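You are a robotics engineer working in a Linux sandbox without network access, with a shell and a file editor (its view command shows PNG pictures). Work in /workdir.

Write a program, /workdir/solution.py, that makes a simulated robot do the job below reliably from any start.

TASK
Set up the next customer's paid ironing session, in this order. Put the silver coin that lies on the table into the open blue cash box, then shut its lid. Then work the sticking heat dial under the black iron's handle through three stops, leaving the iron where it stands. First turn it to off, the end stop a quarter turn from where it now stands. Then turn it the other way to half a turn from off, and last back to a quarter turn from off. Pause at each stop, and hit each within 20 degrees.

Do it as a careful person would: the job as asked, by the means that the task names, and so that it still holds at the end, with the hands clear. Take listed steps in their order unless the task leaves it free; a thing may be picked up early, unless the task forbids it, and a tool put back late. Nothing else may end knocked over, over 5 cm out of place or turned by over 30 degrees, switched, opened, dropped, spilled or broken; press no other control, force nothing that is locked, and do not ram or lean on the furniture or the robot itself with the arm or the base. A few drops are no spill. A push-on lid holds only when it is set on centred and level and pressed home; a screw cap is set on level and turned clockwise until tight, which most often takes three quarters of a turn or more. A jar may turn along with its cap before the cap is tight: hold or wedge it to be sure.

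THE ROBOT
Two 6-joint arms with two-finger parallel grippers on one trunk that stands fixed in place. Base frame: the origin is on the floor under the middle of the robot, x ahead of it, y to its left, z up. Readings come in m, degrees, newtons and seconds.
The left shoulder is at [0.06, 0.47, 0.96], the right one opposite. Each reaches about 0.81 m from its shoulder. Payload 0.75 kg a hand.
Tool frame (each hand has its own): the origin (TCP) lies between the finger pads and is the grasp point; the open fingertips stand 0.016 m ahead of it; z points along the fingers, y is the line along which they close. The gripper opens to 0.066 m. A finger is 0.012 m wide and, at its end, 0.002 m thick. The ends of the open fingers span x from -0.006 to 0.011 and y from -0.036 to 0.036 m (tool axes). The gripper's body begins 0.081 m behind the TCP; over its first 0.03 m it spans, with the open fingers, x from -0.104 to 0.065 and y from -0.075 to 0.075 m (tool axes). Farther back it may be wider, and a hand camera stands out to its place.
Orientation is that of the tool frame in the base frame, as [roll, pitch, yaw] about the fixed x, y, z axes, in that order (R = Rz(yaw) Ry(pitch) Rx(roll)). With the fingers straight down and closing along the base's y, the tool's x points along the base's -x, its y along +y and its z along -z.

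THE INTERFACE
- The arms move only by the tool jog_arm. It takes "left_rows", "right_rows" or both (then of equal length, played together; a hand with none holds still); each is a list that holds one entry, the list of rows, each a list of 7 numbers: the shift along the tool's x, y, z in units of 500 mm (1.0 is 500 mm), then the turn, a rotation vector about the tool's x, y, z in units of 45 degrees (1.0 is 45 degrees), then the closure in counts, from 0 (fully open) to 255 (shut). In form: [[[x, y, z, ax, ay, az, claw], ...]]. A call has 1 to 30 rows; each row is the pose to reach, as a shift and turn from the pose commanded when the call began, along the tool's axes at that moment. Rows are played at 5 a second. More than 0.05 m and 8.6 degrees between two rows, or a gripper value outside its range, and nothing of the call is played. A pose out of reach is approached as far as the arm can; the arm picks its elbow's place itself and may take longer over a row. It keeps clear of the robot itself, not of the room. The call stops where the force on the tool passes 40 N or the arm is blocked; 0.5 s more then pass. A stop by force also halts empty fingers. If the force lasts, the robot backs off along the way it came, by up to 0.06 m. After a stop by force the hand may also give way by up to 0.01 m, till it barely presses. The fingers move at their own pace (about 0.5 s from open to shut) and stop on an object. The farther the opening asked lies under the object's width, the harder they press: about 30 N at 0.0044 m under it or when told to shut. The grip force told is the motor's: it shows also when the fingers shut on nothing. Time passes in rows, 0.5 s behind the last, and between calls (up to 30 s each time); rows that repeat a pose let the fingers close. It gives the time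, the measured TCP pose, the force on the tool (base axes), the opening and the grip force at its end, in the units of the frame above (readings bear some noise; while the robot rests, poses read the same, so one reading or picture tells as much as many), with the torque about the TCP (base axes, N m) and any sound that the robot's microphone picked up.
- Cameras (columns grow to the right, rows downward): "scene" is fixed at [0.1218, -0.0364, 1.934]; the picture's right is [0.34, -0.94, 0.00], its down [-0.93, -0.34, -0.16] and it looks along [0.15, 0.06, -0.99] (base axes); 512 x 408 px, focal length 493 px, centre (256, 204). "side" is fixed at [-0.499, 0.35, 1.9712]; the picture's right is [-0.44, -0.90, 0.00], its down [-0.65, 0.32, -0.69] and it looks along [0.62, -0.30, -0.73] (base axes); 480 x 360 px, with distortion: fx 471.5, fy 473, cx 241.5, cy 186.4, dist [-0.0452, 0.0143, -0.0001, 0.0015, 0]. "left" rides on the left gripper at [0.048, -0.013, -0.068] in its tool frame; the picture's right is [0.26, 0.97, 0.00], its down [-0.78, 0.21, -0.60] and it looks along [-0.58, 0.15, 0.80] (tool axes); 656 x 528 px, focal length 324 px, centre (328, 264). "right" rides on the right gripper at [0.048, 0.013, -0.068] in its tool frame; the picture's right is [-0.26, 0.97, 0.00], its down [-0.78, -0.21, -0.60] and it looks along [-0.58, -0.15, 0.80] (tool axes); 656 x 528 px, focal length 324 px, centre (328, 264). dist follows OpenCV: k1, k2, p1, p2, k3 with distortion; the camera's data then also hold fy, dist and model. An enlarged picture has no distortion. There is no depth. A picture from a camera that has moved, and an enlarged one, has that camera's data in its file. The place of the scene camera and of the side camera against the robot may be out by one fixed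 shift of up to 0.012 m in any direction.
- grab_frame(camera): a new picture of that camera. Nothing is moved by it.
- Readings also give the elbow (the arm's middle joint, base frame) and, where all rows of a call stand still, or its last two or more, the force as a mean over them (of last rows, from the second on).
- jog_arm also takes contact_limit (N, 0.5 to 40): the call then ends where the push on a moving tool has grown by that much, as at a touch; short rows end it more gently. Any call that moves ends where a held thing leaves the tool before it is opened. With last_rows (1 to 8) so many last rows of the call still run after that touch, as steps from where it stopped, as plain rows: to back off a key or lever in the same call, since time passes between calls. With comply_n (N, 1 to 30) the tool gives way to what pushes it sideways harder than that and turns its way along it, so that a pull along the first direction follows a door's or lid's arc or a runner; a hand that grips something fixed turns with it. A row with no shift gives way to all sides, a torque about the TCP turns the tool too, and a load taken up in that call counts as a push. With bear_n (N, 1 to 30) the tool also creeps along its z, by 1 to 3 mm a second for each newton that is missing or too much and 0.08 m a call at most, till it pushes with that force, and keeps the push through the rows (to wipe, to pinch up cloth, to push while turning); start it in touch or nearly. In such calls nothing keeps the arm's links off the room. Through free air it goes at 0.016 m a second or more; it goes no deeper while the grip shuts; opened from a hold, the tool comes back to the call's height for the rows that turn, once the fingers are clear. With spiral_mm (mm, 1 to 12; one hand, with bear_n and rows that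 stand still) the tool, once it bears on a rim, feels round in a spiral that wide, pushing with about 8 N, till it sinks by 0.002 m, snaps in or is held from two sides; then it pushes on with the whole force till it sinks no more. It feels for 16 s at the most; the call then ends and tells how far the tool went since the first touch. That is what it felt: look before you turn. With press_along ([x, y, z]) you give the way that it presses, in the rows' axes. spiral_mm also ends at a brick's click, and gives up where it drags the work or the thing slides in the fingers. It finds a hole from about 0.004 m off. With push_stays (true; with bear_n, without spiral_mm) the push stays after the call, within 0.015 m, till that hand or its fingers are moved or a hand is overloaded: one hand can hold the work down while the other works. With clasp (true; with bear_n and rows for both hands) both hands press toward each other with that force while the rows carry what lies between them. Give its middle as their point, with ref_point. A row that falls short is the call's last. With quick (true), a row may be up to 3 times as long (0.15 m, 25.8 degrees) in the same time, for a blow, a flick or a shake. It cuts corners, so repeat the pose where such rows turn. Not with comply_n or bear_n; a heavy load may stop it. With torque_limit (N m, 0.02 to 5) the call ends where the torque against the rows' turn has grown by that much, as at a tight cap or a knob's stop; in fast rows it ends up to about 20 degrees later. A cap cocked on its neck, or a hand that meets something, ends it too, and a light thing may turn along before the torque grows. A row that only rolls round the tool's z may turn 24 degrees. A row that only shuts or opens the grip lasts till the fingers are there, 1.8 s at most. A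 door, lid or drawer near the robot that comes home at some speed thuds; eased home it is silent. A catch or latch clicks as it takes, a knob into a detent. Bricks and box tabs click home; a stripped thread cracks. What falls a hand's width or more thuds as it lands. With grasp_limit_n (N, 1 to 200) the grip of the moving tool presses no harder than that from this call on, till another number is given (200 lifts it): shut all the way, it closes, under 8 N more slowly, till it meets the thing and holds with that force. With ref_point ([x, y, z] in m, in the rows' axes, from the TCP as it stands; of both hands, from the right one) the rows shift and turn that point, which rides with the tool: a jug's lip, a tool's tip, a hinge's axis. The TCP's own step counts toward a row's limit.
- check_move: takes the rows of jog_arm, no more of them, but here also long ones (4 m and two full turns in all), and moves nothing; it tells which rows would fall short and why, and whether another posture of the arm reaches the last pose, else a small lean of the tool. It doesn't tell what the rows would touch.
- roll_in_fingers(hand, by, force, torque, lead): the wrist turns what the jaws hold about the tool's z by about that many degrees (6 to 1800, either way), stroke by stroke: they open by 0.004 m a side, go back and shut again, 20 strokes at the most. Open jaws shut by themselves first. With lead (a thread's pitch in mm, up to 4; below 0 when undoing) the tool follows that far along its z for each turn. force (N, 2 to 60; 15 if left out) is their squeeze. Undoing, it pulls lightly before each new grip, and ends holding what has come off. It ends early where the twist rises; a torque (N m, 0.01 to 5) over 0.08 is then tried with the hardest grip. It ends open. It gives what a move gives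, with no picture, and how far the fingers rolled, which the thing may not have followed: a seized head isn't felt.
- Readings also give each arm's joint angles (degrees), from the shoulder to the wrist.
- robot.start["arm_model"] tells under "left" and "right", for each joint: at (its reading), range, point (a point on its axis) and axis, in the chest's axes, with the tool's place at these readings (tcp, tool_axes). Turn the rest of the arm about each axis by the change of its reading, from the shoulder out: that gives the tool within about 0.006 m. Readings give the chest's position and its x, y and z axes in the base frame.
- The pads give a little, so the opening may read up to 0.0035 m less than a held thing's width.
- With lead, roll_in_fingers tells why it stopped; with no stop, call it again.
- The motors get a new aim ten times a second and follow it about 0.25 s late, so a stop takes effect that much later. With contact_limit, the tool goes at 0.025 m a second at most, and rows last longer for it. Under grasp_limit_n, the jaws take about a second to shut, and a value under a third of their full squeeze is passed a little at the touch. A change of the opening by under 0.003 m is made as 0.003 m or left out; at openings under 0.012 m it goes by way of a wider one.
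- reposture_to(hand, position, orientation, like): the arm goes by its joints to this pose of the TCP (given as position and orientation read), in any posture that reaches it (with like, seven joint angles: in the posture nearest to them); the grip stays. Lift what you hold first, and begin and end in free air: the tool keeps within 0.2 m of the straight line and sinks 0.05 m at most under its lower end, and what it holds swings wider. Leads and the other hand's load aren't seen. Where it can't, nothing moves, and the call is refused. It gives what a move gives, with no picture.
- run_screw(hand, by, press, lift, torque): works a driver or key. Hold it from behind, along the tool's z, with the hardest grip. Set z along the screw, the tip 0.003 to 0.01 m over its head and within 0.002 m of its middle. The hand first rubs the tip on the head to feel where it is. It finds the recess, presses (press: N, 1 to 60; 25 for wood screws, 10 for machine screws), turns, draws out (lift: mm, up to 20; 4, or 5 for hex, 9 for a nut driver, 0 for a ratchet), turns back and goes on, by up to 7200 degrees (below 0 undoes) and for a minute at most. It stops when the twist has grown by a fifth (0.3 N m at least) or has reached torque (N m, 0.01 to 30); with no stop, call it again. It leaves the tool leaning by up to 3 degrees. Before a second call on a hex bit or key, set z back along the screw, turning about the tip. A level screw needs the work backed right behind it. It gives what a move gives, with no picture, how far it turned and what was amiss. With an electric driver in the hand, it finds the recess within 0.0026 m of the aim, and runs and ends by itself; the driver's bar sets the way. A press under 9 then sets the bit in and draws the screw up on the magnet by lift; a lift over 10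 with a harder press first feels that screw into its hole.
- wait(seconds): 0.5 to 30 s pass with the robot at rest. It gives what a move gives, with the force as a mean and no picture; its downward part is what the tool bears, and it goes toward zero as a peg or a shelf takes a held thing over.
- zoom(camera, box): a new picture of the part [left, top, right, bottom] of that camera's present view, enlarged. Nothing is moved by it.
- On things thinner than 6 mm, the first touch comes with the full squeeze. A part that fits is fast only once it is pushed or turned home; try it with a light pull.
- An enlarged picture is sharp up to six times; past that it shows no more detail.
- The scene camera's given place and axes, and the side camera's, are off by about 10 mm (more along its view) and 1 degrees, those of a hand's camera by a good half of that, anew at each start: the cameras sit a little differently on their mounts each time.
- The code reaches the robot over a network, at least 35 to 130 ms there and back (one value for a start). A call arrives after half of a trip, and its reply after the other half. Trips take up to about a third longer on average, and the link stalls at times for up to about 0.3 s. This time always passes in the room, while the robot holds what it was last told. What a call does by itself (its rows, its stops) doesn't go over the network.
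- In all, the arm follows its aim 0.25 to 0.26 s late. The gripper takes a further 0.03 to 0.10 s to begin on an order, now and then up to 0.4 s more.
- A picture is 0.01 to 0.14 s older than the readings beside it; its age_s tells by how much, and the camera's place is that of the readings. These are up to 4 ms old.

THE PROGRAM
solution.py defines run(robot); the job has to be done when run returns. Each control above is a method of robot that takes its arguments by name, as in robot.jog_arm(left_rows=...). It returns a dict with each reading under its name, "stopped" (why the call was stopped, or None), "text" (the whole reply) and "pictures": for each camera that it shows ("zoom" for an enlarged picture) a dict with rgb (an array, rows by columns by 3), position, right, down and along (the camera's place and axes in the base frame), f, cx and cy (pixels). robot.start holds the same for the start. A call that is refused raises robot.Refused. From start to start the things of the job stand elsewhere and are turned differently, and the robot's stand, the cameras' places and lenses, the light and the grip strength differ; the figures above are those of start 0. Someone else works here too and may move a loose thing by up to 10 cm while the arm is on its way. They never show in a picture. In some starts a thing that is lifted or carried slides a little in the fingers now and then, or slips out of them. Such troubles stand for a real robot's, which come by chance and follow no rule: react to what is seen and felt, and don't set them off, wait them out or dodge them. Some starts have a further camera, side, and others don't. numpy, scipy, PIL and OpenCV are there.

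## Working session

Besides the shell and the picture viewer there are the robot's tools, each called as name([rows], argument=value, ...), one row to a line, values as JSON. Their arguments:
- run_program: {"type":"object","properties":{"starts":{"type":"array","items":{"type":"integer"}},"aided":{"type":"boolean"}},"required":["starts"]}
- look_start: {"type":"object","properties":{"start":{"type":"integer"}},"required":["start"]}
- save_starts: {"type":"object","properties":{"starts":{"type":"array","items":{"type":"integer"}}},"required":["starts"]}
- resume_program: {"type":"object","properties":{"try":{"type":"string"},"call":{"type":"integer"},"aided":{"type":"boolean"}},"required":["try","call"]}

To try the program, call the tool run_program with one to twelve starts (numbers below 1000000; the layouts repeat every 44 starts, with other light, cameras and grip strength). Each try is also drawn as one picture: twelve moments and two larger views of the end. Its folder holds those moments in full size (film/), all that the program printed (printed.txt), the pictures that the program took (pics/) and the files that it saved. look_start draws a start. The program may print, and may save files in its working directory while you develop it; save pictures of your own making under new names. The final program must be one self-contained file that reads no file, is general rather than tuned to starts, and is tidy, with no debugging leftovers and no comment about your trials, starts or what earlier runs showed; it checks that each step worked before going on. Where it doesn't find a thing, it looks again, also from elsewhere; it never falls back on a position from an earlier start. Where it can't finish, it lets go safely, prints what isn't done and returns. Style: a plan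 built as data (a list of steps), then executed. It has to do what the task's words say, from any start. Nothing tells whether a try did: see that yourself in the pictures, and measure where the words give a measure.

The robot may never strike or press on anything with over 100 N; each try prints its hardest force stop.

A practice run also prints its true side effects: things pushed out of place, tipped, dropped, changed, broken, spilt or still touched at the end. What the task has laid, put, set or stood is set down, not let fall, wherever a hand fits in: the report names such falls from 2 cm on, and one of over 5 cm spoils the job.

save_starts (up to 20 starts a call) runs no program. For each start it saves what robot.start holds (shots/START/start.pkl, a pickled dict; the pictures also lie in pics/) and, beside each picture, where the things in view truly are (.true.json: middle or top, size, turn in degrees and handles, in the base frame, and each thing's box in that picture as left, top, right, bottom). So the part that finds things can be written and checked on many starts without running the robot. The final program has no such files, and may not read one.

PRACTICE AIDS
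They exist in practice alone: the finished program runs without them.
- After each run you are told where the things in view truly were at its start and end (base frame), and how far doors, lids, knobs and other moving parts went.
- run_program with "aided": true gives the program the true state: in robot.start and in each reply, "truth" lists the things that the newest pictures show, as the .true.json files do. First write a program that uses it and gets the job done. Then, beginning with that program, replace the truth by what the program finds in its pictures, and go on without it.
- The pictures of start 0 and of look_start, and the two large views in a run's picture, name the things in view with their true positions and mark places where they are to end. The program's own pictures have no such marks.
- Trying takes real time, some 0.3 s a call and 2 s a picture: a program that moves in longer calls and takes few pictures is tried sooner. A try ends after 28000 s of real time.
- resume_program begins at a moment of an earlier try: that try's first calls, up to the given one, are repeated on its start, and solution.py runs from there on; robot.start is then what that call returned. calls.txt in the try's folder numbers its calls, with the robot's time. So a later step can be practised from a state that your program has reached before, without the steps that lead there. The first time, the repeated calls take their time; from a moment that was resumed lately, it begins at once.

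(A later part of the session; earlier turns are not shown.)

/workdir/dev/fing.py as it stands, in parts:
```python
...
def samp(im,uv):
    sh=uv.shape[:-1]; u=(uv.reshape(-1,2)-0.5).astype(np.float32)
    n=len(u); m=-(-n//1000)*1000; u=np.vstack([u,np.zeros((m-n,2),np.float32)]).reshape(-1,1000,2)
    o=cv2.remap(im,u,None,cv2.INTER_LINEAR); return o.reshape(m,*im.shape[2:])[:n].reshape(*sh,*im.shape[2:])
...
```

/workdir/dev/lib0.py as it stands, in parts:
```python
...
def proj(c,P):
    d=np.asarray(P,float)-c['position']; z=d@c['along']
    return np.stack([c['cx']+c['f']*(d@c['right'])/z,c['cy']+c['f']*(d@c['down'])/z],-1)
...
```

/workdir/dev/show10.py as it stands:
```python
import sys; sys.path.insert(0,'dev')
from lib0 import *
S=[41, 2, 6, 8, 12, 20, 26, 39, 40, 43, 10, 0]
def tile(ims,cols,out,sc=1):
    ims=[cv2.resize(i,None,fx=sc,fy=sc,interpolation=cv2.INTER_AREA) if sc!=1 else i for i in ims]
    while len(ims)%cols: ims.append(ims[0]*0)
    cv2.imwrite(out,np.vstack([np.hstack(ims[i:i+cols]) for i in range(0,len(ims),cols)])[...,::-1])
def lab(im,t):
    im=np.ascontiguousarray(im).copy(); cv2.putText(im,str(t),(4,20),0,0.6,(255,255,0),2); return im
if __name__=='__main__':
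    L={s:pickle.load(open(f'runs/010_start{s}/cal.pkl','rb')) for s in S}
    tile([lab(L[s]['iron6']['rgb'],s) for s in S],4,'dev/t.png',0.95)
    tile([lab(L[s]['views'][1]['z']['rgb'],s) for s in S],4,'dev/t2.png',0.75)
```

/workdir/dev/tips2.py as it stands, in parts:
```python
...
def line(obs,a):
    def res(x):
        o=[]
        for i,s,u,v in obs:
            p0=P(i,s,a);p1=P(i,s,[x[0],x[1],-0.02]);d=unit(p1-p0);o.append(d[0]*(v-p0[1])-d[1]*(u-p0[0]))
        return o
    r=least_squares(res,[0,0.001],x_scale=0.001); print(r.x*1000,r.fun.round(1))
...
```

```bash
cd /workdir; cat dev/fing.py; cat dev/dialfit.py; cat dev/dialref.py; cat dev/e4.py; cat dev/tile.py
```

```text
import sys; sys.path.insert(0,'dev')
from lib0 import *
from scipy.optimize import least_squares, minimize
from scipy.ndimage import map_coordinates
def mount(side):
    s=1 if side=='right' else -1
    al=unit([-0.5767,-0.153*s,0.8025]); r=unit([-0.2564*s,0.9666,0]); r=unit(r-al*(r@al))
    return dict(position=np.array([0.048,0.013*s,-0.068]),right=r,down=np.cross(al,r),along=al,f=323.8,cx=328.,cy=264.)
def camR(p): return np.array([p['right'],p['down'],p['along']]).T
def moved(p,x):
    R=rotv(x[3:6])@camR(p) if len(x)>3 else camR(p); q=dict(p); q['position']=p['position']+x[:3]; q['right'],q['down'],q['along']=R.T; return q
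SH=np.array([0.0161,0.0155,-0.0133,0.0028,-0.0018])
def outline(w,sh=SH):
    P=[];D=[]
    for s in (-1,1):
        V=np.array([[sh[0],sh[1],-0.02],[0.0082,0.0013,0.016],[0.0082,0,0.016],[sh[4],0,0.016],[sh[2],sh[3],-0.02]]); V[:,1]=s*(V[:,1]+w/2)
        for a,b,n in ((0,1,14),(2,3,10),(3,4,14)):
            for t in (np.arange(n)+.5)/n:
                P.append(V[a]+(V[b]-V[a])*t); D.append(unit(V[b]-V[a])*(-s))
    return np.array(P),np.array(D)
def grads(rgb,sig):
    g=cv2.GaussianBlur(np.log(rgb.astype(np.float32).max(2)+10),(0,0),sig)
    return np.stack([cv2.Sobel(g,cv2.CV_32F,1,0),cv2.Sobel(g,cv2.CV_32F,0,1)],-1)*sig*0.31
def samp(im,uv):
    sh=uv.shape[:-1]; u=(uv.reshape(-1,2)-0.5).astype(np.float32)
    n=len(u); m=-(-n//1000)*1000; u=np.vstack([u,np.zeros((m-n,2),np.float32)]).reshape(-1,1000,2)
    o=cv2.remap(im,u,None,cv2.INTER_LINEAR); return o.reshape(m,*im.shape[2:])[:n].reshape(*sh,*im.shape[2:])
def normals(cam,P,D):
    t=proj(cam,P+D*1e-4)-proj(cam,P); t/=np.linalg.norm(t,axis=-1,keepdims=True); return np.stack([t[...,1],-t[...,0]],-1)
def calib(rgb,side,w,sh=SH):
    cam=mount(side); P,D=outline(w,sh); N=normals(cam,P,D)
    r=np.arange(-0.018,0.0181,0.0012); G=np.stack(np.meshgrid(r,r,r),-1).reshape(-1,3)
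    g=grads(rgb,2.5); sc=np.clip((samp(g,proj(cam,P[None]-G[:,None]))*N).sum(-1),-0.1,0.3).mean(1)
    x=np.r_[G[sc.argmax()],0,0,0]; best=sc.max()
    g=grads(rgb,1.0)
    for it,R in enumerate((4,2.5,2)):
        c=moved(cam,x); uv=proj(c,P); N=normals(c,P,D); o=np.arange(-R,R+.01,0.25)
        e=(samp(g,uv[:,None]+o[None,:,None]*N[:,None])*N[:,None]).sum(-1); k=e.argmax(1); ok=e.max(1)>0.08
        tgt=(uv+o[k][:,None]*N)[ok]; Nn=N[ok]; Pp=P[ok]
        r=least_squares(lambda x:np.r_[((proj(moved(cam,x),Pp)-tgt)*Nn).sum(1)/0.4,x[3:]/0.008],x,x_scale=[.001]*3+[.01]*3,loss='soft_l1'); x=r.x
    return x,best,ok,tgt,Nn,np.sqrt(np.mean(r.fun**2))*0.4
if __name__=='__main__':
    data=[]
    for s in list(range(44))+[44,88,132,45,89]:
        d=pickle.load(open(f'shots/{s}/start.pkl','rb'))
        for h in ('left','right'): data.append((s,h,d['pictures'][h]['rgb'],d[h+'_grip_width']))
    sh=SH.copy()
    for it in range(2):
        R=[calib(rgb,h,w,sh) for s,h,rgb,w in data]
        good=[i for i,r in enumerate(R) if r[2].mean()>0.9]
        def res(v):
            out=[]
            for i in good[::2]:
                x0,_,ok,tgt,Nn,_=R[i]; P,_=outline(data[i][3],v); cam=mount(data[i][1])
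                f=lambda x:np.r_[((proj(moved(cam,x),P[ok])-tgt)*Nn).sum(1)/0.4,x[3:]/0.008]
                f0=f(x0); J=np.array([(f(x0+e*1e-5)-f0)/1e-5 for e in np.eye(6)]).T
                out.append(f0-J@np.linalg.lstsq(J,f0,rcond=None)[0])
            return np.concatenate(out)
        r=least_squares(res,sh,x_scale=0.001,loss='soft_l1',diff_step=1e-3); sh=r.x; print(len(good),sh*1000,np.sqrt(np.mean(r.fun**2))*.4)
    X=np.array([r[0] for r in R])
    for (s,h,_,_),r in list(zip(data,R))[:30]: print(s,h,(r[0][:3]*1000).round(1),np.degrees(r[0][3:]).round(2),round(r[1],2),r[2].mean().round(2),round(r[5],2))
    for k in (0,1): print(X[k::2].mean(0)*1000,X[k::2].std(0)*1000,np.abs(X[k::2]).max(0)*1000)
    print(sorted([round(r[1],2) for r in R])[:10])
import sys; sys.path.insert(0,'dev')
from lib0 import *
from fing import *
from show10 import tile,lab,S
from dialref import plane,handcam,L
# glyph: left bearing, ink width, advance (cap heights)
GL={'O':(.06,1.01,1.13),'F':(.1,.73,.89),'S':(.04,.87,.97),'I':(.1,.21,.40),'L':(.1,.75,.89),'K':(.1,.94,1.05),'W':(0,1.37,1.37),'C':(.06,.95,1.05),'T':(.02,.86,.89),'N':(.1,.85,1.05)}
def word_bitmap(text,h=40):
    W=int(sum(GL[c][2] for c in text)*h)+h; im=np.zeros((2*h,W),np.float32); x=0.5
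    for c in text:
        b,w,adv=GL[c]; g=np.zeros((200,200),np.uint8); cv2.putText(g,c,(20,150),cv2.FONT_HERSHEY_SIMPLEX,4,255,17)
        u,v,a,d=cv2.boundingRect(g); x0=round((x+b)*h); wi=round(w*h)
        im[h//2:h//2+h,x0:x0+wi]=cv2.resize(g[v:v+d,u:u+a],(wi,h),interpolation=cv2.INTER_AREA)/255; x+=adv
    return im
WORDS={'SILK':[15.9,-1.2,5.0],'COTTON':[-15.9,0,2.95],'OFF':[0,14.8,3.95],'WOOL':[0,-14.8,2.5]}
def word_points(text,par,blur,step):
    x,y,cap=par[:3]; h=40; im=word_bitmap(text,h); px=cap/h
    im=cv2.GaussianBlur(im,(0,0),blur/px); k=max(1,round(step/px))
    v,u=np.mgrid[0:im.shape[0]:k,0:im.shape[1]:k]
    t=im[v,u].ravel(); t=t-t.mean(); t/=np.linalg.norm(t)
    P=np.stack([x+(v.ravel()+.5-im.shape[0]/2)*px,y+(u.ravel()+.5-im.shape[1]/2)*px,0*t],-1)/1000
    return P,t
def dial_template(res,blur):
    n=int(0.024/res); X,Y=np.meshgrid(np.arange(-n,n+1)*res*1000,-np.arange(-n,n+1)*res*1000); T=0
    for w,(x,y,cap) in WORDS.items():
        im=word_bitmap(w); px=cap/40; im=cv2.GaussianBlur(im,(0,0),blur/px)
        T=T+cv2.remap(im,((Y-y)/px+im.shape[1]/2-.5).astype(np.float32),((X-x)/px+im.shape[0]/2-.5).astype(np.float32),cv2.INTER_LINEAR)
    return T
def ink(rgb,k):
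    g=cv2.GaussianBlur(rgb.astype(np.float32).min(2),(0,0),0.7)
    o=cv2.morphologyEx(g,cv2.MORPH_OPEN,cv2.getStructuringElement(cv2.MORPH_ELLIPSE,(k,k)))
    return np.tanh((g-o)/(0.6*o+15))
def score(cam,g,c,R,pts):
    out=[]
    for P,t in pts:
        s=samp(g,proj(cam,P@R.T+c)); s=s-s.mean(); out.append(float(s@t)/(np.linalg.norm(s)+0.01*np.sqrt(len(s))))
    return np.array(out)
def find_dial(cam,c0,yaws,half=0.05,free=True,words=None):
    rng=np.linalg.norm(c0-cam['position']); pxmm=cam['f']/rng/1000
    g=ink(cam['rgb'],int(1.0*pxmm)*2+1); res=0.0005
    T=dial_template(res,0.5); T=T-cv2.GaussianBlur(T,(0,0),5); n=T.shape[0]//2; gb=cv2.GaussianBlur(g,(0,0),0.4*pxmm); cands=[]
    for sc in ((0.92,1,1.08) if free else (1,)):
        c=cam['position']+(c0-cam['position'])*sc
        o=plane(cam,c,0,(half,half),res,gb)
        for a in yaws:
            r=cv2.matchTemplate(o,cv2.warpAffine(T,cv2.getRotationMatrix2D((n,n),float(a),1),T.shape),cv2.TM_CCORR); _,m,_,(u,v)=cv2.minMaxLoc(r)
            cands.append((m,a,c+[(u+n+.5)*res-half,half-(v+n+.5)*res,0]))
    cands.sort(key=lambda x:-x[0]); best=None; tried=[]
    W=WORDS if words is None else words
    for m,a,c in cands:
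        if any(abs((a-b+180)%360-180)<15 and np.linalg.norm(np.cross(unit(c-cam['position']),c-e))<0.004 for b,e in tried): continue
        tried.append((a,c)); 
        if len(tried)>3: break
        d=unit(c-cam['position']); e1=unit(np.cross(d,[0,0,1])); B=np.array([e1*0.0005,np.cross(d,e1)*0.0005,d*(0.004 if free else 0)])
        pose=lambda x:(c+x[:3]@B,rotv([x[4]*0.03*free,x[5]*0.03*free,0])@Rz(a+2*x[3]))
        x=np.zeros(6)
        for blur in (0.6,0.3,0.15):
            pts=[word_points(w,p,blur,max(blur,0.25)) for w,p in W.items()]; gb=cv2.GaussianBlur(g,(0,0),blur*pxmm*0.8)
            r=minimize(lambda x:-(np.maximum(score(cam,gb,*pose(x),pts),0)**2).sum()+0.002*(x[4]**2+x[5]**2),x,method='Nelder-Mead',options=dict(initial_simplex=x+np.vstack([np.zeros(6),np.eye(6)])*blur*2,xatol=0.02,fatol=1e-4,maxfev=500)); x=r.x
        if best is None or r.fun<best[0]: best=(r.fun,*pose(x),score(cam,gb,*pose(x),pts),gb)
        if best[0]<-1.3: break
    return best
if __name__=='__main__':
    import time; ims=[]; fits=[]
    for s in S:
        T=L[s]['T']; D=np.array(T["iron's heat dial"]['centre'])+[0,0,.004]; yaw=T['iron']['yaw']; v=L[s]['views']
        x=calib(v[0]['pic']['rgb'],'right',v[0]['w'])[0]; m=moved(mount('right'),x)
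        for k in (0,1,2):
            cam=handcam(v[k]['z'],v[k]['p'],v[k]['R'],m); t=time.time()
            f,c,R,sc,gb=find_dial(cam,D,np.arange(0,360,5))
            e=Rot.from_matrix(R).as_euler('ZYX',degrees=True)
            print(s,k,round(f,2),sc.round(2),((c-D)*1000).round(1),'yaw',round(e[0]-yaw,1),'n',np.degrees(R[:2,2]).round(1),round(time.time()-t,1))
            if f<-1: fits.append((s,k,cam,c,R,gb))
            if k==1:
                im=cam['rgb'].copy()
                for w,p in WORDS.items():
                    P,t=word_points(w,p,0.1,0.2)
                    for u,vv in proj(cam,P[t>t.max()*0.7]@R.T+c): im[int(np.clip(vv,0,527)),int(np.clip(u,0,655))]=(255,0,0)
                for a in range(0,360,4):
                    u,vv=proj(cam,c+R@Rz(a)@[0.026,0,0]); cv2.circle(im,(int(u),int(vv)),1,(0,255,0),-1)
                ims.append(lab(im,s))
    tile(ims[:6],3,'dev/t.png'); pickle.dump(fits,open('dev/fits.pkl','wb'))
import sys; sys.path.insert(0,'dev')
from lib0 import *
from fing import *
from show10 import tile,lab,S
def plane(pic,c,yaw,half,res,rgb=None):
    a=np.arange(-half[0],half[0],res)+res/2;b=-(np.arange(-half[1],half[1],res)+res/2)
    X,Y=np.meshgrid(a,b); P=np.stack([X,Y,0*X],-1)@Rz(yaw).T+c
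    uv=(proj(pic,P)-0.5).astype(np.float32)
    return cv2.remap(pic['rgb'] if rgb is None else rgb,uv,None,cv2.INTER_LINEAR)
def handcam(pic,p,R,m):
    q=dict(pic); q['position']=p+R@m['position']
    for k in('right','down','along'): q[k]=R@m[k]
    return q
L={s:pickle.load(open(f'runs/010_start{s}/cal.pkl','rb')) for s in S}
if __name__=='__main__':
    ims=[]
    for s in (26,0,2,12,10,40):
        T=L[s]['T']; D=np.array(T["iron's heat dial"]['centre']); yaw=T['iron']['yaw']
        if s==2: yaw=-135
        ims.append(lab(plane(L[s]['iron6'],D+[0,0,0.004],yaw,(0.05,0.05),0.0002),s))
    for s in (26,0,6,12,39,40):
        T=L[s]['T']; D=np.array(T["iron's heat dial"]['centre']); yaw=T['iron']['yaw']; v=L[s]['views']
        x=calib(v[0]['pic']['rgb'],'right',v[0]['w'])[0]; m=moved(mount('right'),x); print(s,x[:3]*1000)
        ims.append(lab(plane(handcam(v[1]['z'],v[1]['p'],v[1]['R'],m),D+[0,0,0.004],yaw,(0.05,0.05),0.0002),s))
    tile([(255*(i/255.)**0.6).astype(np.uint8) for i in ims],4,'dev/t.png')
def run(robot):
    T=things(robot.start); D=np.array(T["iron's heat dial"]['centre']); C=np.array(T['coin']['centre']); B=np.array(T['cash box']['centre'])
    a=Arm(robot,'right'); l=Arm(robot,'left')
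    log=dict(T=T)
    l.goto([0.25,0.56,1.17],tool(0,0)); a.goto([0.25,-0.56,1.17],tool(0,0))
    sp=robot.grab_frame(camera='scene')['pictures']['scene']; log['scene']=sp
    log['iron']=zoom_at(robot,'scene',sp,D+[0,0,0.02],0.19)
    log['iron6']=zoom_at(robot,'scene',sp,D+[0,0,0.02],0.1)
    log['box']=zoom_at(robot,'scene',sp,B+[0,0,0.06],0.27)
    log['coin']=zoom_at(robot,'scene',sp,C,0.1)
    a.goto([D[0]-0.17,D[1],1.02],tool(0,0))
    log['views']=[]
    for dx,dz,t in ((-0.13,0.13,0),(-0.085,0.075,10),(-0.055,0.045,30)):
        p=D+[dx,0,dz];R=tool(0,t); a.goto(p,R); a.settle(p,R,1)
        o=robot.grab_frame(camera='right'); pic=o['pictures']['right']; log['T'].update({k:v for k,v in things(o).items() if k=='iron'})
        log['views'].append(dict(pic=pic,z=zoom_at(robot,'right',pic,D+[-0.008,0,0.015],0.1 if t==0 else 0.065),p=a.p,R=a.R,w=a.w,q=a.q))
    print(log['T'].get('iron'))
    pickle.dump(log,open('cal.pkl','wb'))
import sys,cv2,numpy as np,os
# tile.py out cols scale files...
out=sys.argv[1]; cols=int(sys.argv[2]); sc=float(sys.argv[3]); fs=sys.argv[4:]
ims=[cv2.imread(f) for f in fs]
H=max(i.shape[0] for i in ims); W=max(i.shape[1] for i in ims)
o=[]
for f,i in zip(fs,ims):
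    c=np.zeros((H,W,3),np.uint8); c[:i.shape[0],:i.shape[1]]=i
    if os.environ.get('G'): c=(255*(c/255.)**float(os.environ['G'])).astype(np.uint8)
    c=cv2.resize(c,None,fx=sc,fy=sc,interpolation=cv2.INTER_AREA if sc<1 else cv2.INTER_CUBIC)
    cv2.putText(c,os.path.basename(f)[:-4],(4,16),0,0.55,(0,255,255),1); o.append(c)
while len(o)%cols: o.append(o[0]*0)
cv2.imwrite(out,np.vstack([np.hstack(o[i:i+cols]) for i in range(0,len(o),cols)]))
```

View /workdir/start0/pics/000_scene.png

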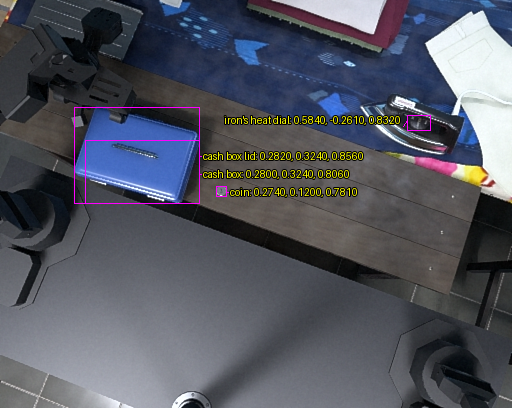

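```bash
cd /workdir; cat dev/show10.py; cat dev/summ.py; python dev/summ.py; cat shots/1/pics/*scene*.true.json 2>/dev/null | head -80; ls shots/1 shots/1/pics
```

```text
import sys; sys.path.insert(0,'dev')
from lib0 import *
S=[41, 2, 6, 8, 12, 20, 26, 39, 40, 43, 10, 0]
def tile(ims,cols,out,sc=1):
    ims=[cv2.resize(i,None,fx=sc,fy=sc,interpolation=cv2.INTER_AREA) if sc!=1 else i for i in ims]
    while len(ims)%cols: ims.append(ims[0]*0)
    cv2.imwrite(out,np.vstack([np.hstack(ims[i:i+cols]) for i in range(0,len(ims),cols)])[...,::-1])
def lab(im,t):
    im=np.ascontiguousarray(im).copy(); cv2.putText(im,str(t),(4,20),0,0.6,(255,255,0),2); return im
if __name__=='__main__':
    L={s:pickle.load(open(f'runs/010_start{s}/cal.pkl','rb')) for s in S}
    tile([lab(L[s]['iron6']['rgb'],s) for s in S],4,'dev/t.png',0.95)
    tile([lab(L[s]['views'][1]['z']['rgb'],s) for s in S],4,'dev/t2.png',0.75)
import json,pickle,glob,numpy as np
for s in range(44):
    d=pickle.load(open(f'shots/{s}/start.pkl','rb'))
    T={}
    for f in glob.glob(f'shots/{s}/pics/*.true.json'):
        for t in json.load(open(f))['things']: T[t['name']]=t
    c=T.get('coin');b=T.get('cash box');l=T.get('cash box lid');di=T.get("iron's heat dial")
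    print(s,list(d['pictures'].keys())[3:], 'coin',c and (c['centre'],c['size']),'box',b and (b['centre'],b['size'],b['yaw']),'lid',l and (l['centre'],l['now'],l['shut_open']),'dial',di and (di['centre'],di['now'],di['shut_open']), [k for k in T if k not in('coin','cash box','cash box lid',"iron's heat dial")])
0 ['side'] coin ([0.274, 0.12, 0.781], [0.024, 0.024, 0.002]) box ([0.28, 0.324, 0.806], [0.25, 0.168, 0.053], 95.0) lid ([0.282, 0.324, 0.856], -0.0, [0.0, 105.0]) dial ([0.584, -0.261, 0.832], 90.0, [0.0, 270.0]) []
1 ['side'] coin ([0.419, 0.221, 0.785], [0.024, 0.024, 0.002]) box ([0.367, 0.246, 0.806], [0.25, 0.168, 0.053], 159.0) lid ([0.321, 0.124, 0.914], 105.0, [0.0, 105.0]) dial ([0.586, -0.211, 0.832], 90.0, [0.0, 270.0]) []
2 ['side'] coin ([0.369, 0.074, 0.785], [0.024, 0.024, 0.002]) box ([0.423, 0.054, 0.807], [0.25, 0.168, 0.053], -15.0) lid ([0.456, 0.18, 0.914], 105.0, [0.0, 105.0]) dial ([0.654, -0.333, 0.832], 90.0, [0.0, 270.0]) []
3 ['side'] coin ([0.363, 0.401, 0.785], [0.024, 0.024, 0.002]) box ([0.343, 0.347, 0.806], [0.25, 0.168, 0.053], -105.0) lid ([0.469, 0.314, 0.914], 105.0, [0.0, 105.0]) dial ([0.564, -0.297, 0.832], 90.0, [0.0, 270.0]) ['iron rest']
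4 ['side'] coin ([0.296, 0.293, 0.785], [0.024, 0.024, 0.002]) box ([0.354, 0.295, 0.806], [0.25, 0.168, 0.053], 7.0) lid ([0.337, 0.424, 0.914], 105.0, [0.0, 105.0]) dial ([0.57, -0.194, 0.832], 90.0, [0.0, 270.0]) []
5 ['side'] coin ([0.427, 0.231, 0.785], [0.024, 0.024, 0.002]) box ([0.431, 0.288, 0.806], [0.25, 0.168, 0.053], 91.0) lid ([0.301, 0.286, 0.914], 105.0, [0.0, 105.0]) dial ([0.586, -0.183, 0.832], 90.0, [0.0, 270.0]) []
6 ['side'] coin ([0.387, 0.136, 0.785], [0.024, 0.024, 0.002]) box ([0.44, 0.16, 0.806], [0.25, 0.168, 0.053], 29.0) lid ([0.377, 0.273, 0.914], 105.0, [0.0, 105.0]) dial ([0.644, -0.172, 0.832], 90.0, [0.0, 270.0]) []
7 ['side'] coin ([0.433, 0.216, 0.785], [0.024, 0.024, 0.002]) box ([0.421, 0.273, 0.806], [0.25, 0.168, 0.053], 107.0) lid ([0.296, 0.236, 0.914], 105.0, [0.0, 105.0]) dial ([0.625, -0.262, 0.832], 90.0, [0.0, 270.0]) []
8 ['side'] coin ([0.413, 0.269, 0.785], [0.024, 0.024, 0.002]) box ([0.369, 0.307, 0.806], [0.25, 0.168, 0.053], 144.0) lid ([0.293, 0.201, 0.914], 105.0, [0.0, 105.0]) dial ([0.6, -0.267, 0.832], 90.0, [0.0, 270.0]) ['iron rest']
9 ['side'] coin ([0.346, 0.154, 0.785], [0.024, 0.024, 0.002]) box ([0.36, 0.21, 0.806], [0.25, 0.168, 0.053], 81.0) lid ([0.232, 0.23, 0.914], 105.0, [0.0, 105.0]) dial ([0.62, -0.336, 0.832], 90.0, [0.0, 270.0]) []
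10 ['side'] coin ([0.305, 0.207, 0.785], [0.024, 0.024, 0.002]) box ([0.333, 0.156, 0.806], [0.25, 0.168, 0.053], -56.0) lid ([0.441, 0.228, 0.914], 105.0, [0.0, 105.0]) dial ([0.589, -0.285, 0.832], 90.0, [0.0, 270.0]) []
11 ['side'] coin ([0.302, 0.298, 0.785], [0.024, 0.024, 0.002]) box ([0.342, 0.256, 0.806], [0.25, 0.168, 0.053], -41.0) lid ([0.428, 0.354, 0.914], 105.0, [0.0, 105.0]) dial ([0.577, -0.234, 0.832], 90.0, [0.0, 270.0]) []
12 ['side'] coin ([0.406, 0.354, 0.785], [0.024, 0.024, 0.002]) box ([0.366, 0.312, 0.806], [0.25, 0.168, 0.053], -128.0) lid ([0.468, 0.232, 0.914], 105.0, [0.0, 105.0]) dial ([0.583, -0.176, 0.832], 90.0, [0.0, 270.0]) []
13 ['side'] coin ([0.421, 0.188, 0.785], [0.024, 0.024, 0.002]) box ([0.412, 0.131, 0.806], [0.25, 0.168, 0.053], -93.0) lid ([0.542, 0.123, 0.914], 105.0, [0.0, 105.0]) dial ([0.606, -0.36, 0.832], 90.0, [0.0, 270.0]) []
14 ['side'] coin ([0.386, 0.151, 0.785], [0.024, 0.024, 0.002]) box ([0.366, 0.097, 0.806], [0.25, 0.168, 0.053], -105.0) lid ([0.491, 0.063, 0.914], 105.0, [0.0, 105.0]) dial ([0.651, -0.254, 0.832], 90.0, [0.0, 270.0]) []
15 ['side'] coin ([0.362, 0.311, 0.785], [0.024, 0.024, 0.002]) box ([0.419, 0.315, 0.806], [0.25, 0.168, 0.053], 9.0) lid ([0.399, 0.444, 0.914], 105.0, [0.0, 105.0]) dial ([0.631, -0.18, 0.832], 90.0, [0.0, 270.0]) []
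16 ['side'] coin ([0.423, 0.278, 0.785], [0.024, 0.024, 0.002]) box ([0.418, 0.335, 0.806], [0.25, 0.168, 0.053], 100.0) lid ([0.29, 0.312, 0.914], 105.0, [0.0, 105.0]) dial ([0.598, -0.317, 0.832], 90.0, [0.0, 270.0]) ['iron rest']
17 ['side'] coin ([0.415, 0.281, 0.785], [0.024, 0.024, 0.002]) box ([0.358, 0.284, 0.806], [0.25, 0.168, 0.053], -178.0) lid ([0.362, 0.154, 0.914], 105.0, [0.0, 105.0]) dial ([0.54, -0.222, 0.832], 90.0, [0.0, 270.0]) ['iron rest']
18 ['side'] coin ([0.408, 0.213, 0.785], [0.024, 0.024, 0.002]) box ([0.393, 0.158, 0.806], [0.25, 0.168, 0.053], -100.0) lid ([0.521, 0.135, 0.914], 105.0, [0.0, 105.0]) dial ([0.54, -0.172, 0.832], 90.0, [0.0, 270.0]) ['iron']
19 ['side'] coin ([0.325, 0.201, 0.785], [0.024, 0.024, 0.002]) box ([0.351, 0.252, 0.806], [0.25, 0.168, 0.053], 68.0) lid ([0.23, 0.3, 0.914], 105.0, [0.0, 105.0]) dial ([0.595, -0.209, 0.832], 90.0, [0.0, 270.0]) []
20 ['side'] coin ([0.398, 0.228, 0.785], [0.024, 0.024, 0.002]) box ([0.373, 0.28, 0.806], [0.25, 0.168, 0.053], 121.0) lid ([0.261, 0.214, 0.914], 105.0, [0.0, 105.0]) dial ([0.633, -0.291, 0.832], 90.0, [0.0, 270.0]) []
21 ['side'] coin ([0.313, 0.308, 0.785], [0.024, 0.024, 0.002]) box ([0.37, 0.302, 0.806], [0.25, 0.168, 0.053], -1.0) lid ([0.372, 0.432, 0.914], 105.0, [0.0, 105.0]) dial ([0.618, -0.164, 0.832], 90.0, [0.0, 270.0]) []
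22 ['side'] coin ([0.363, 0.266, 0.785], [0.024, 0.024, 0.002]) box ([0.329, 0.219, 0.806], [0.25, 0.168, 0.053], -121.0) lid ([0.441, 0.153, 0.914], 105.0, [0.0, 105.0]) dial ([0.603, -0.217, 0.832], 90.0, [0.0, 270.0]) []
23 ['side'] coin ([0.385, 0.251, 0.785], [0.024, 0.024, 0.002]) box ([0.442, 0.259, 0.806], [0.25, 0.168, 0.053], 13.0) lid ([0.413, 0.386, 0.914], 105.0, [0.0, 105.0]) dial ([0.59, -0.172, 0.832], 90.0, [0.0, 270.0]) []
24 ['side'] coin ([0.435, 0.241, 0.785], [0.024, 0.024, 0.002]) box ([0.38, 0.258, 0.806], [0.25, 0.168, 0.053], 168.0) lid ([0.353, 0.131, 0.914], 105.0, [0.0, 105.0]) dial ([0.606, -0.266, 0.832], 90.0, [0.0, 270.0]) []
25 ['side'] coin ([0.32, 0.274, 0.785], [0.024, 0.024, 0.002]) box ([0.361, 0.234, 0.806], [0.25, 0.168, 0.053], -39.0) lid ([0.444, 0.334, 0.914], 105.0, [0.0, 105.0]) dial ([0.564, -0.192, 0.832], 90.0, [0.0, 270.0]) ['iron']
26 ['side'] coin ([0.399, 0.166, 0.785], [0.024, 0.024, 0.002]) box ([0.399, 0.224, 0.806], [0.25, 0.168, 0.053], 95.0) lid ([0.27, 0.212, 0.914], 105.0, [0.0, 105.0]) dial ([0.545, -0.135, 0.832], 90.0, [0.0, 270.0]) []
27 ['side'] coin ([0.377, 0.281, 0.785], [0.024, 0.024, 0.002]) box ([0.389, 0.337, 0.806], [0.25, 0.168, 0.053], 83.0) lid ([0.26, 0.352, 0.914], 105.0, [0.0, 105.0]) dial ([0.566, -0.21, 0.832], 90.0, [0.0, 270.0]) []
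28 ['side'] coin ([0.349, 0.228, 0.785], [0.024, 0.024, 0.002]) box ([0.406, 0.225, 0.806], [0.25, 0.168, 0.053], 2.0) lid ([0.402, 0.355, 0.914], 105.0, [0.0, 105.0]) dial ([0.627, -0.247, 0.832], 90.0, [0.0, 270.0]) []
29 ['side'] coin ([0.323, 0.324, 0.785], [0.024, 0.024, 0.002]) box ([0.357, 0.277, 0.806], [0.25, 0.168, 0.053], -49.0) lid ([0.455, 0.362, 0.914], 105.0, [0.0, 105.0]) dial ([0.586, -0.164, 0.832], 90.0, [0.0, 270.0]) []
30 ['side'] coin ([0.361, 0.308, 0.785], [0.024, 0.024, 0.002]) box ([0.38, 0.254, 0.806], [0.25, 0.168, 0.053], -65.0) lid ([0.498, 0.308, 0.914], 105.0, [0.0, 105.0]) dial ([0.6, -0.313, 0.832], 90.0, [0.0, 270.0]) []
31 ['side'] coin ([0.441, 0.237, 0.785], [0.024, 0.024, 0.002]) box ([0.456, 0.182, 0.806], [0.25, 0.168, 0.053], -70.0) lid ([0.578, 0.227, 0.914], 105.0, [0.0, 105.0]) dial ([0.59, -0.343, 0.832], 90.0, [0.0, 270.0]) []
32 ['side'] coin ([0.376, 0.411, 0.785], [0.024, 0.024, 0.002]) box ([0.354, 0.358, 0.806], [0.25, 0.168, 0.053], -108.0) lid ([0.478, 0.319, 0.914], 105.0, [0.0, 105.0]) dial ([0.574, -0.254, 0.832], 90.0, [0.0, 270.0]) []
33 ['side'] coin ([0.408, 0.15, 0.785], [0.024, 0.024, 0.002]) box ([0.432, 0.098, 0.806], [0.25, 0.168, 0.053], -60.0) lid ([0.545, 0.163, 0.914], 105.0, [0.0, 105.0]) dial ([0.611, -0.235, 0.832], 90.0, [0.0, 270.0]) []
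34 ['side'] coin ([0.4, 0.103, 0.785], [0.024, 0.024, 0.002]) box ([0.412, 0.159, 0.806], [0.25, 0.168, 0.053], 83.0) lid ([0.283, 0.174, 0.914], 105.0, [0.0, 105.0]) dial ([0.571, -0.268, 0.832], 90.0, [0.0, 270.0]) []
35 ['side'] coin ([0.358, 0.284, 0.785], [0.024, 0.024, 0.002]) box ([0.338, 0.23, 0.806], [0.25, 0.168, 0.053], -105.0) lid ([0.464, 0.197, 0.914], 105.0, [0.0, 105.0]) dial ([0.628, -0.166, 0.832], 90.0, [0.0, 270.0]) []
36 ['side'] coin ([0.375, 0.22, 0.785], [0.024, 0.024, 0.002]) box ([0.385, 0.277, 0.806], [0.25, 0.168, 0.053], 85.0) lid ([0.255, 0.287, 0.914], 105.0, [0.0, 105.0]) dial ([0.586, -0.231, 0.832], 90.0, [0.0, 270.0]) []
37 ['side'] coin ([0.337, 0.11, 0.785], [0.024, 0.024, 0.002]) box ([0.383, 0.144, 0.806], [0.25, 0.168, 0.053], 41.0) lid ([0.297, 0.242, 0.914], 105.0, [0.0, 105.0]) dial ([0.59, -0.322, 0.832], 90.0, [0.0, 270.0]) []
38 ['side'] coin ([0.372, 0.365, 0.785], [0.024, 0.024, 0.002]) box ([0.345, 0.314, 0.806], [0.25, 0.168, 0.053], -112.0) lid ([0.465, 0.264, 0.914], 105.0, [0.0, 105.0]) dial ([0.616, -0.236, 0.832], 90.0, [0.0, 270.0]) []
39 ['side'] coin ([0.345, 0.137, 0.785], [0.024, 0.024, 0.002]) box ([0.403, 0.137, 0.806], [0.25, 0.168, 0.053], 5.0) lid ([0.391, 0.266, 0.914], 105.0, [0.0, 105.0]) dial ([0.605, -0.197, 0.832], 90.0, [0.0, 270.0]) []
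40 ['side'] coin ([0.467, 0.062, 0.785], [0.024, 0.024, 0.002]) box ([0.411, 0.05, 0.806], [0.25, 0.168, 0.053], -163.0) lid ([0.449, -0.074, 0.914], 105.0, [0.0, 105.0]) dial ([0.617, -0.328, 0.832], 90.0, [0.0, 270.0]) []
41 ['side'] coin ([0.304, 0.267, 0.785], [0.024, 0.024, 0.002]) box ([0.324, 0.213, 0.806], [0.25, 0.168, 0.053], -64.0) lid ([0.441, 0.27, 0.914], 105.0, [0.0, 105.0]) dial ([0.57, -0.203, 0.832], 90.0, [0.0, 270.0]) ['iron']
42 ['side'] coin ([0.308, 0.224, 0.785], [0.024, 0.024, 0.002]) box ([0.359, 0.197, 0.806], [0.25, 0.168, 0.053], -23.0) lid ([0.41, 0.317, 0.914], 105.0, [0.0, 105.0]) dial ([0.572, -0.177, 0.832], 90.0, [0.0, 270.0]) ['iron']
43 ['side'] coin ([0.329, 0.138, 0.785], [0.024, 0.024, 0.002]) box ([0.387, 0.14, 0.806], [0.25, 0.168, 0.053], 7.0) lid ([0.372, 0.269, 0.914], 105.0, [0.0, 105.0]) dial ([0.583, -0.232, 0.832], 90.0, [0.0, 270.0]) []
{"time_s": 0.0, "things": [{"name": "coin", "centre": [0.46, 0.048, 0.781], "size": [0.024, 0.024, 0.002], "yaw": -97.0, "tilt": 0, "foot_top_z": [0.78, 0.782], "box": [279, 224, 290, 235]}, {"name": "cash box", "centre": [0.367, 0.246, 0.806], "size": [0.25, 0.168, 0.053], "yaw": 159.0, "tilt": 0, "foot_top_z": [0.78, 0.833], "box": [133, 128, 258, 204]}, {"name": "cash box lid", "centre": [0.321, 0.124, 0.914], "handles": [[0.319, 0.118, 1.0]], "moves": "turns", "axis": [0.94, -0.35, 0.0], "pivot": [0.337, 0.165, 0.834], "now": 105.0, "shut_open": [0.0, 105.0], "box": [130, 178, 270, 231]}, {"name": "iron's heat dial", "centre": [0.586, -0.211, 0.832], "handles": [[0.586, -0.211, 0.833]], "moves": "turns", "axis": [0.0, 0.0, 1.0], "pivot": [0.586, -0.211, 0.828], "now": 90.0, "shut_open": [0.0, 270.0], "box": [402, 277, 417, 304]}, {"name": "coin", "centre": [0.419, 0.221, 0.785], "size":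 [0.024, 0.024, 0.002], "yaw": 169.0, "tilt": 0, "foot_top_z": [0.784, 0.786], "box": [219, 174, 230, 184]}]}shots/1:
pics
start.pkl

shots/1/pics:
000_left.json
000_left.png
000_left.true.json
000_right.json
000_right.png
000_right.true.json
000_scene.json
000_scene.png
000_scene.true.json
000_side.json
000_side.png
000_side.true.json
```

```bash
cd /workdir; cat > dev/s.py <<'E'
import sys; sys.path.insert(0,'dev')
from show10 import *
L={s:pickle.load(open(f'runs/010_start{s}/cal.pkl','rb')) for s in (26,6,39)}
ims=[]
for s in L:
    ims+= [lab(L[s]['views'][0]['pic']['rgb'],s),lab(L[s]['views'][1]['z']['rgb'],s),lab(L[s]['views'][2]['pic']['rgb'],s)]
tile([(255*(i/255.)**0.7).astype(np.uint8) for i in ims],3,'dev/t.png',0.9)
E
python dev/s.py
```

```text
(no output)
```

View /workdir/dev/t.png

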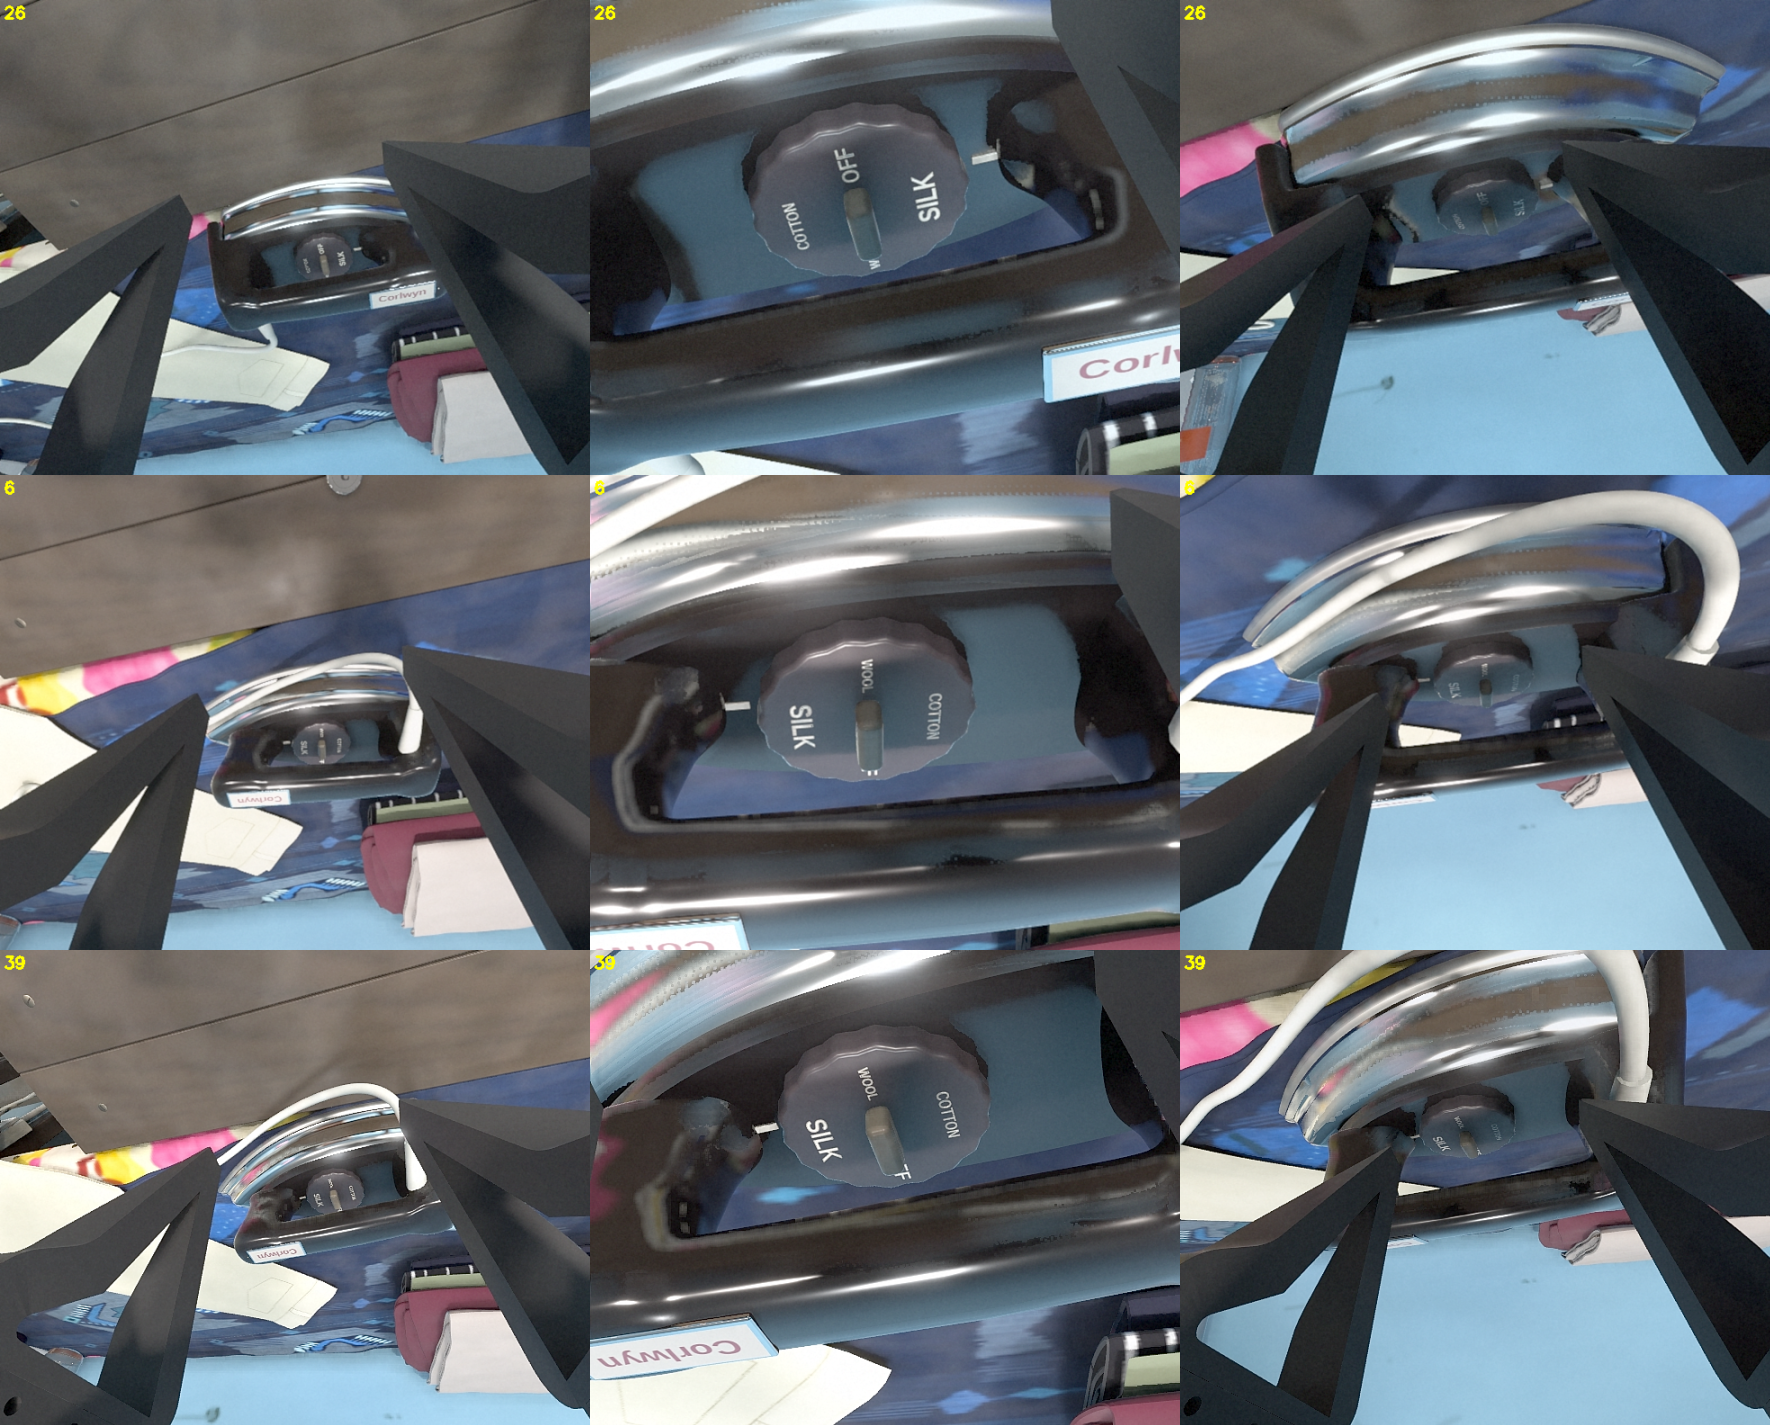

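```bash
cd /workdir; cat > dev/s.py <<'E'
import sys; sys.path.insert(0,'dev')
from dialfit import *
fits=pickle.load(open('dev/fits.pkl','rb'))
ims=[]
for s,k,cam,c,R,gb in fits:
    if k!=1: continue
    a=np.arange(-0.04,0.04,0.0002)+.0001; X,Y=np.meshgrid(a,-a); P=np.stack([X,Y,0*X],-1)@R.T+c
    im=samp(cam['rgb'],proj(cam,P)); im=(255*(im/255.)**0.6).astype(np.uint8)
    cv2.circle(im,(200,200),130,(0,255,0),1); cv2.line(im,(0,200),(400,200),(255,0,0),1); cv2.line(im,(200,0),(200,400),(255,0,0),1)
    ims.append(lab(im,s))
tile(ims,4,'dev/t.png')
E
python dev/s.py
```

```text
(no output)
```

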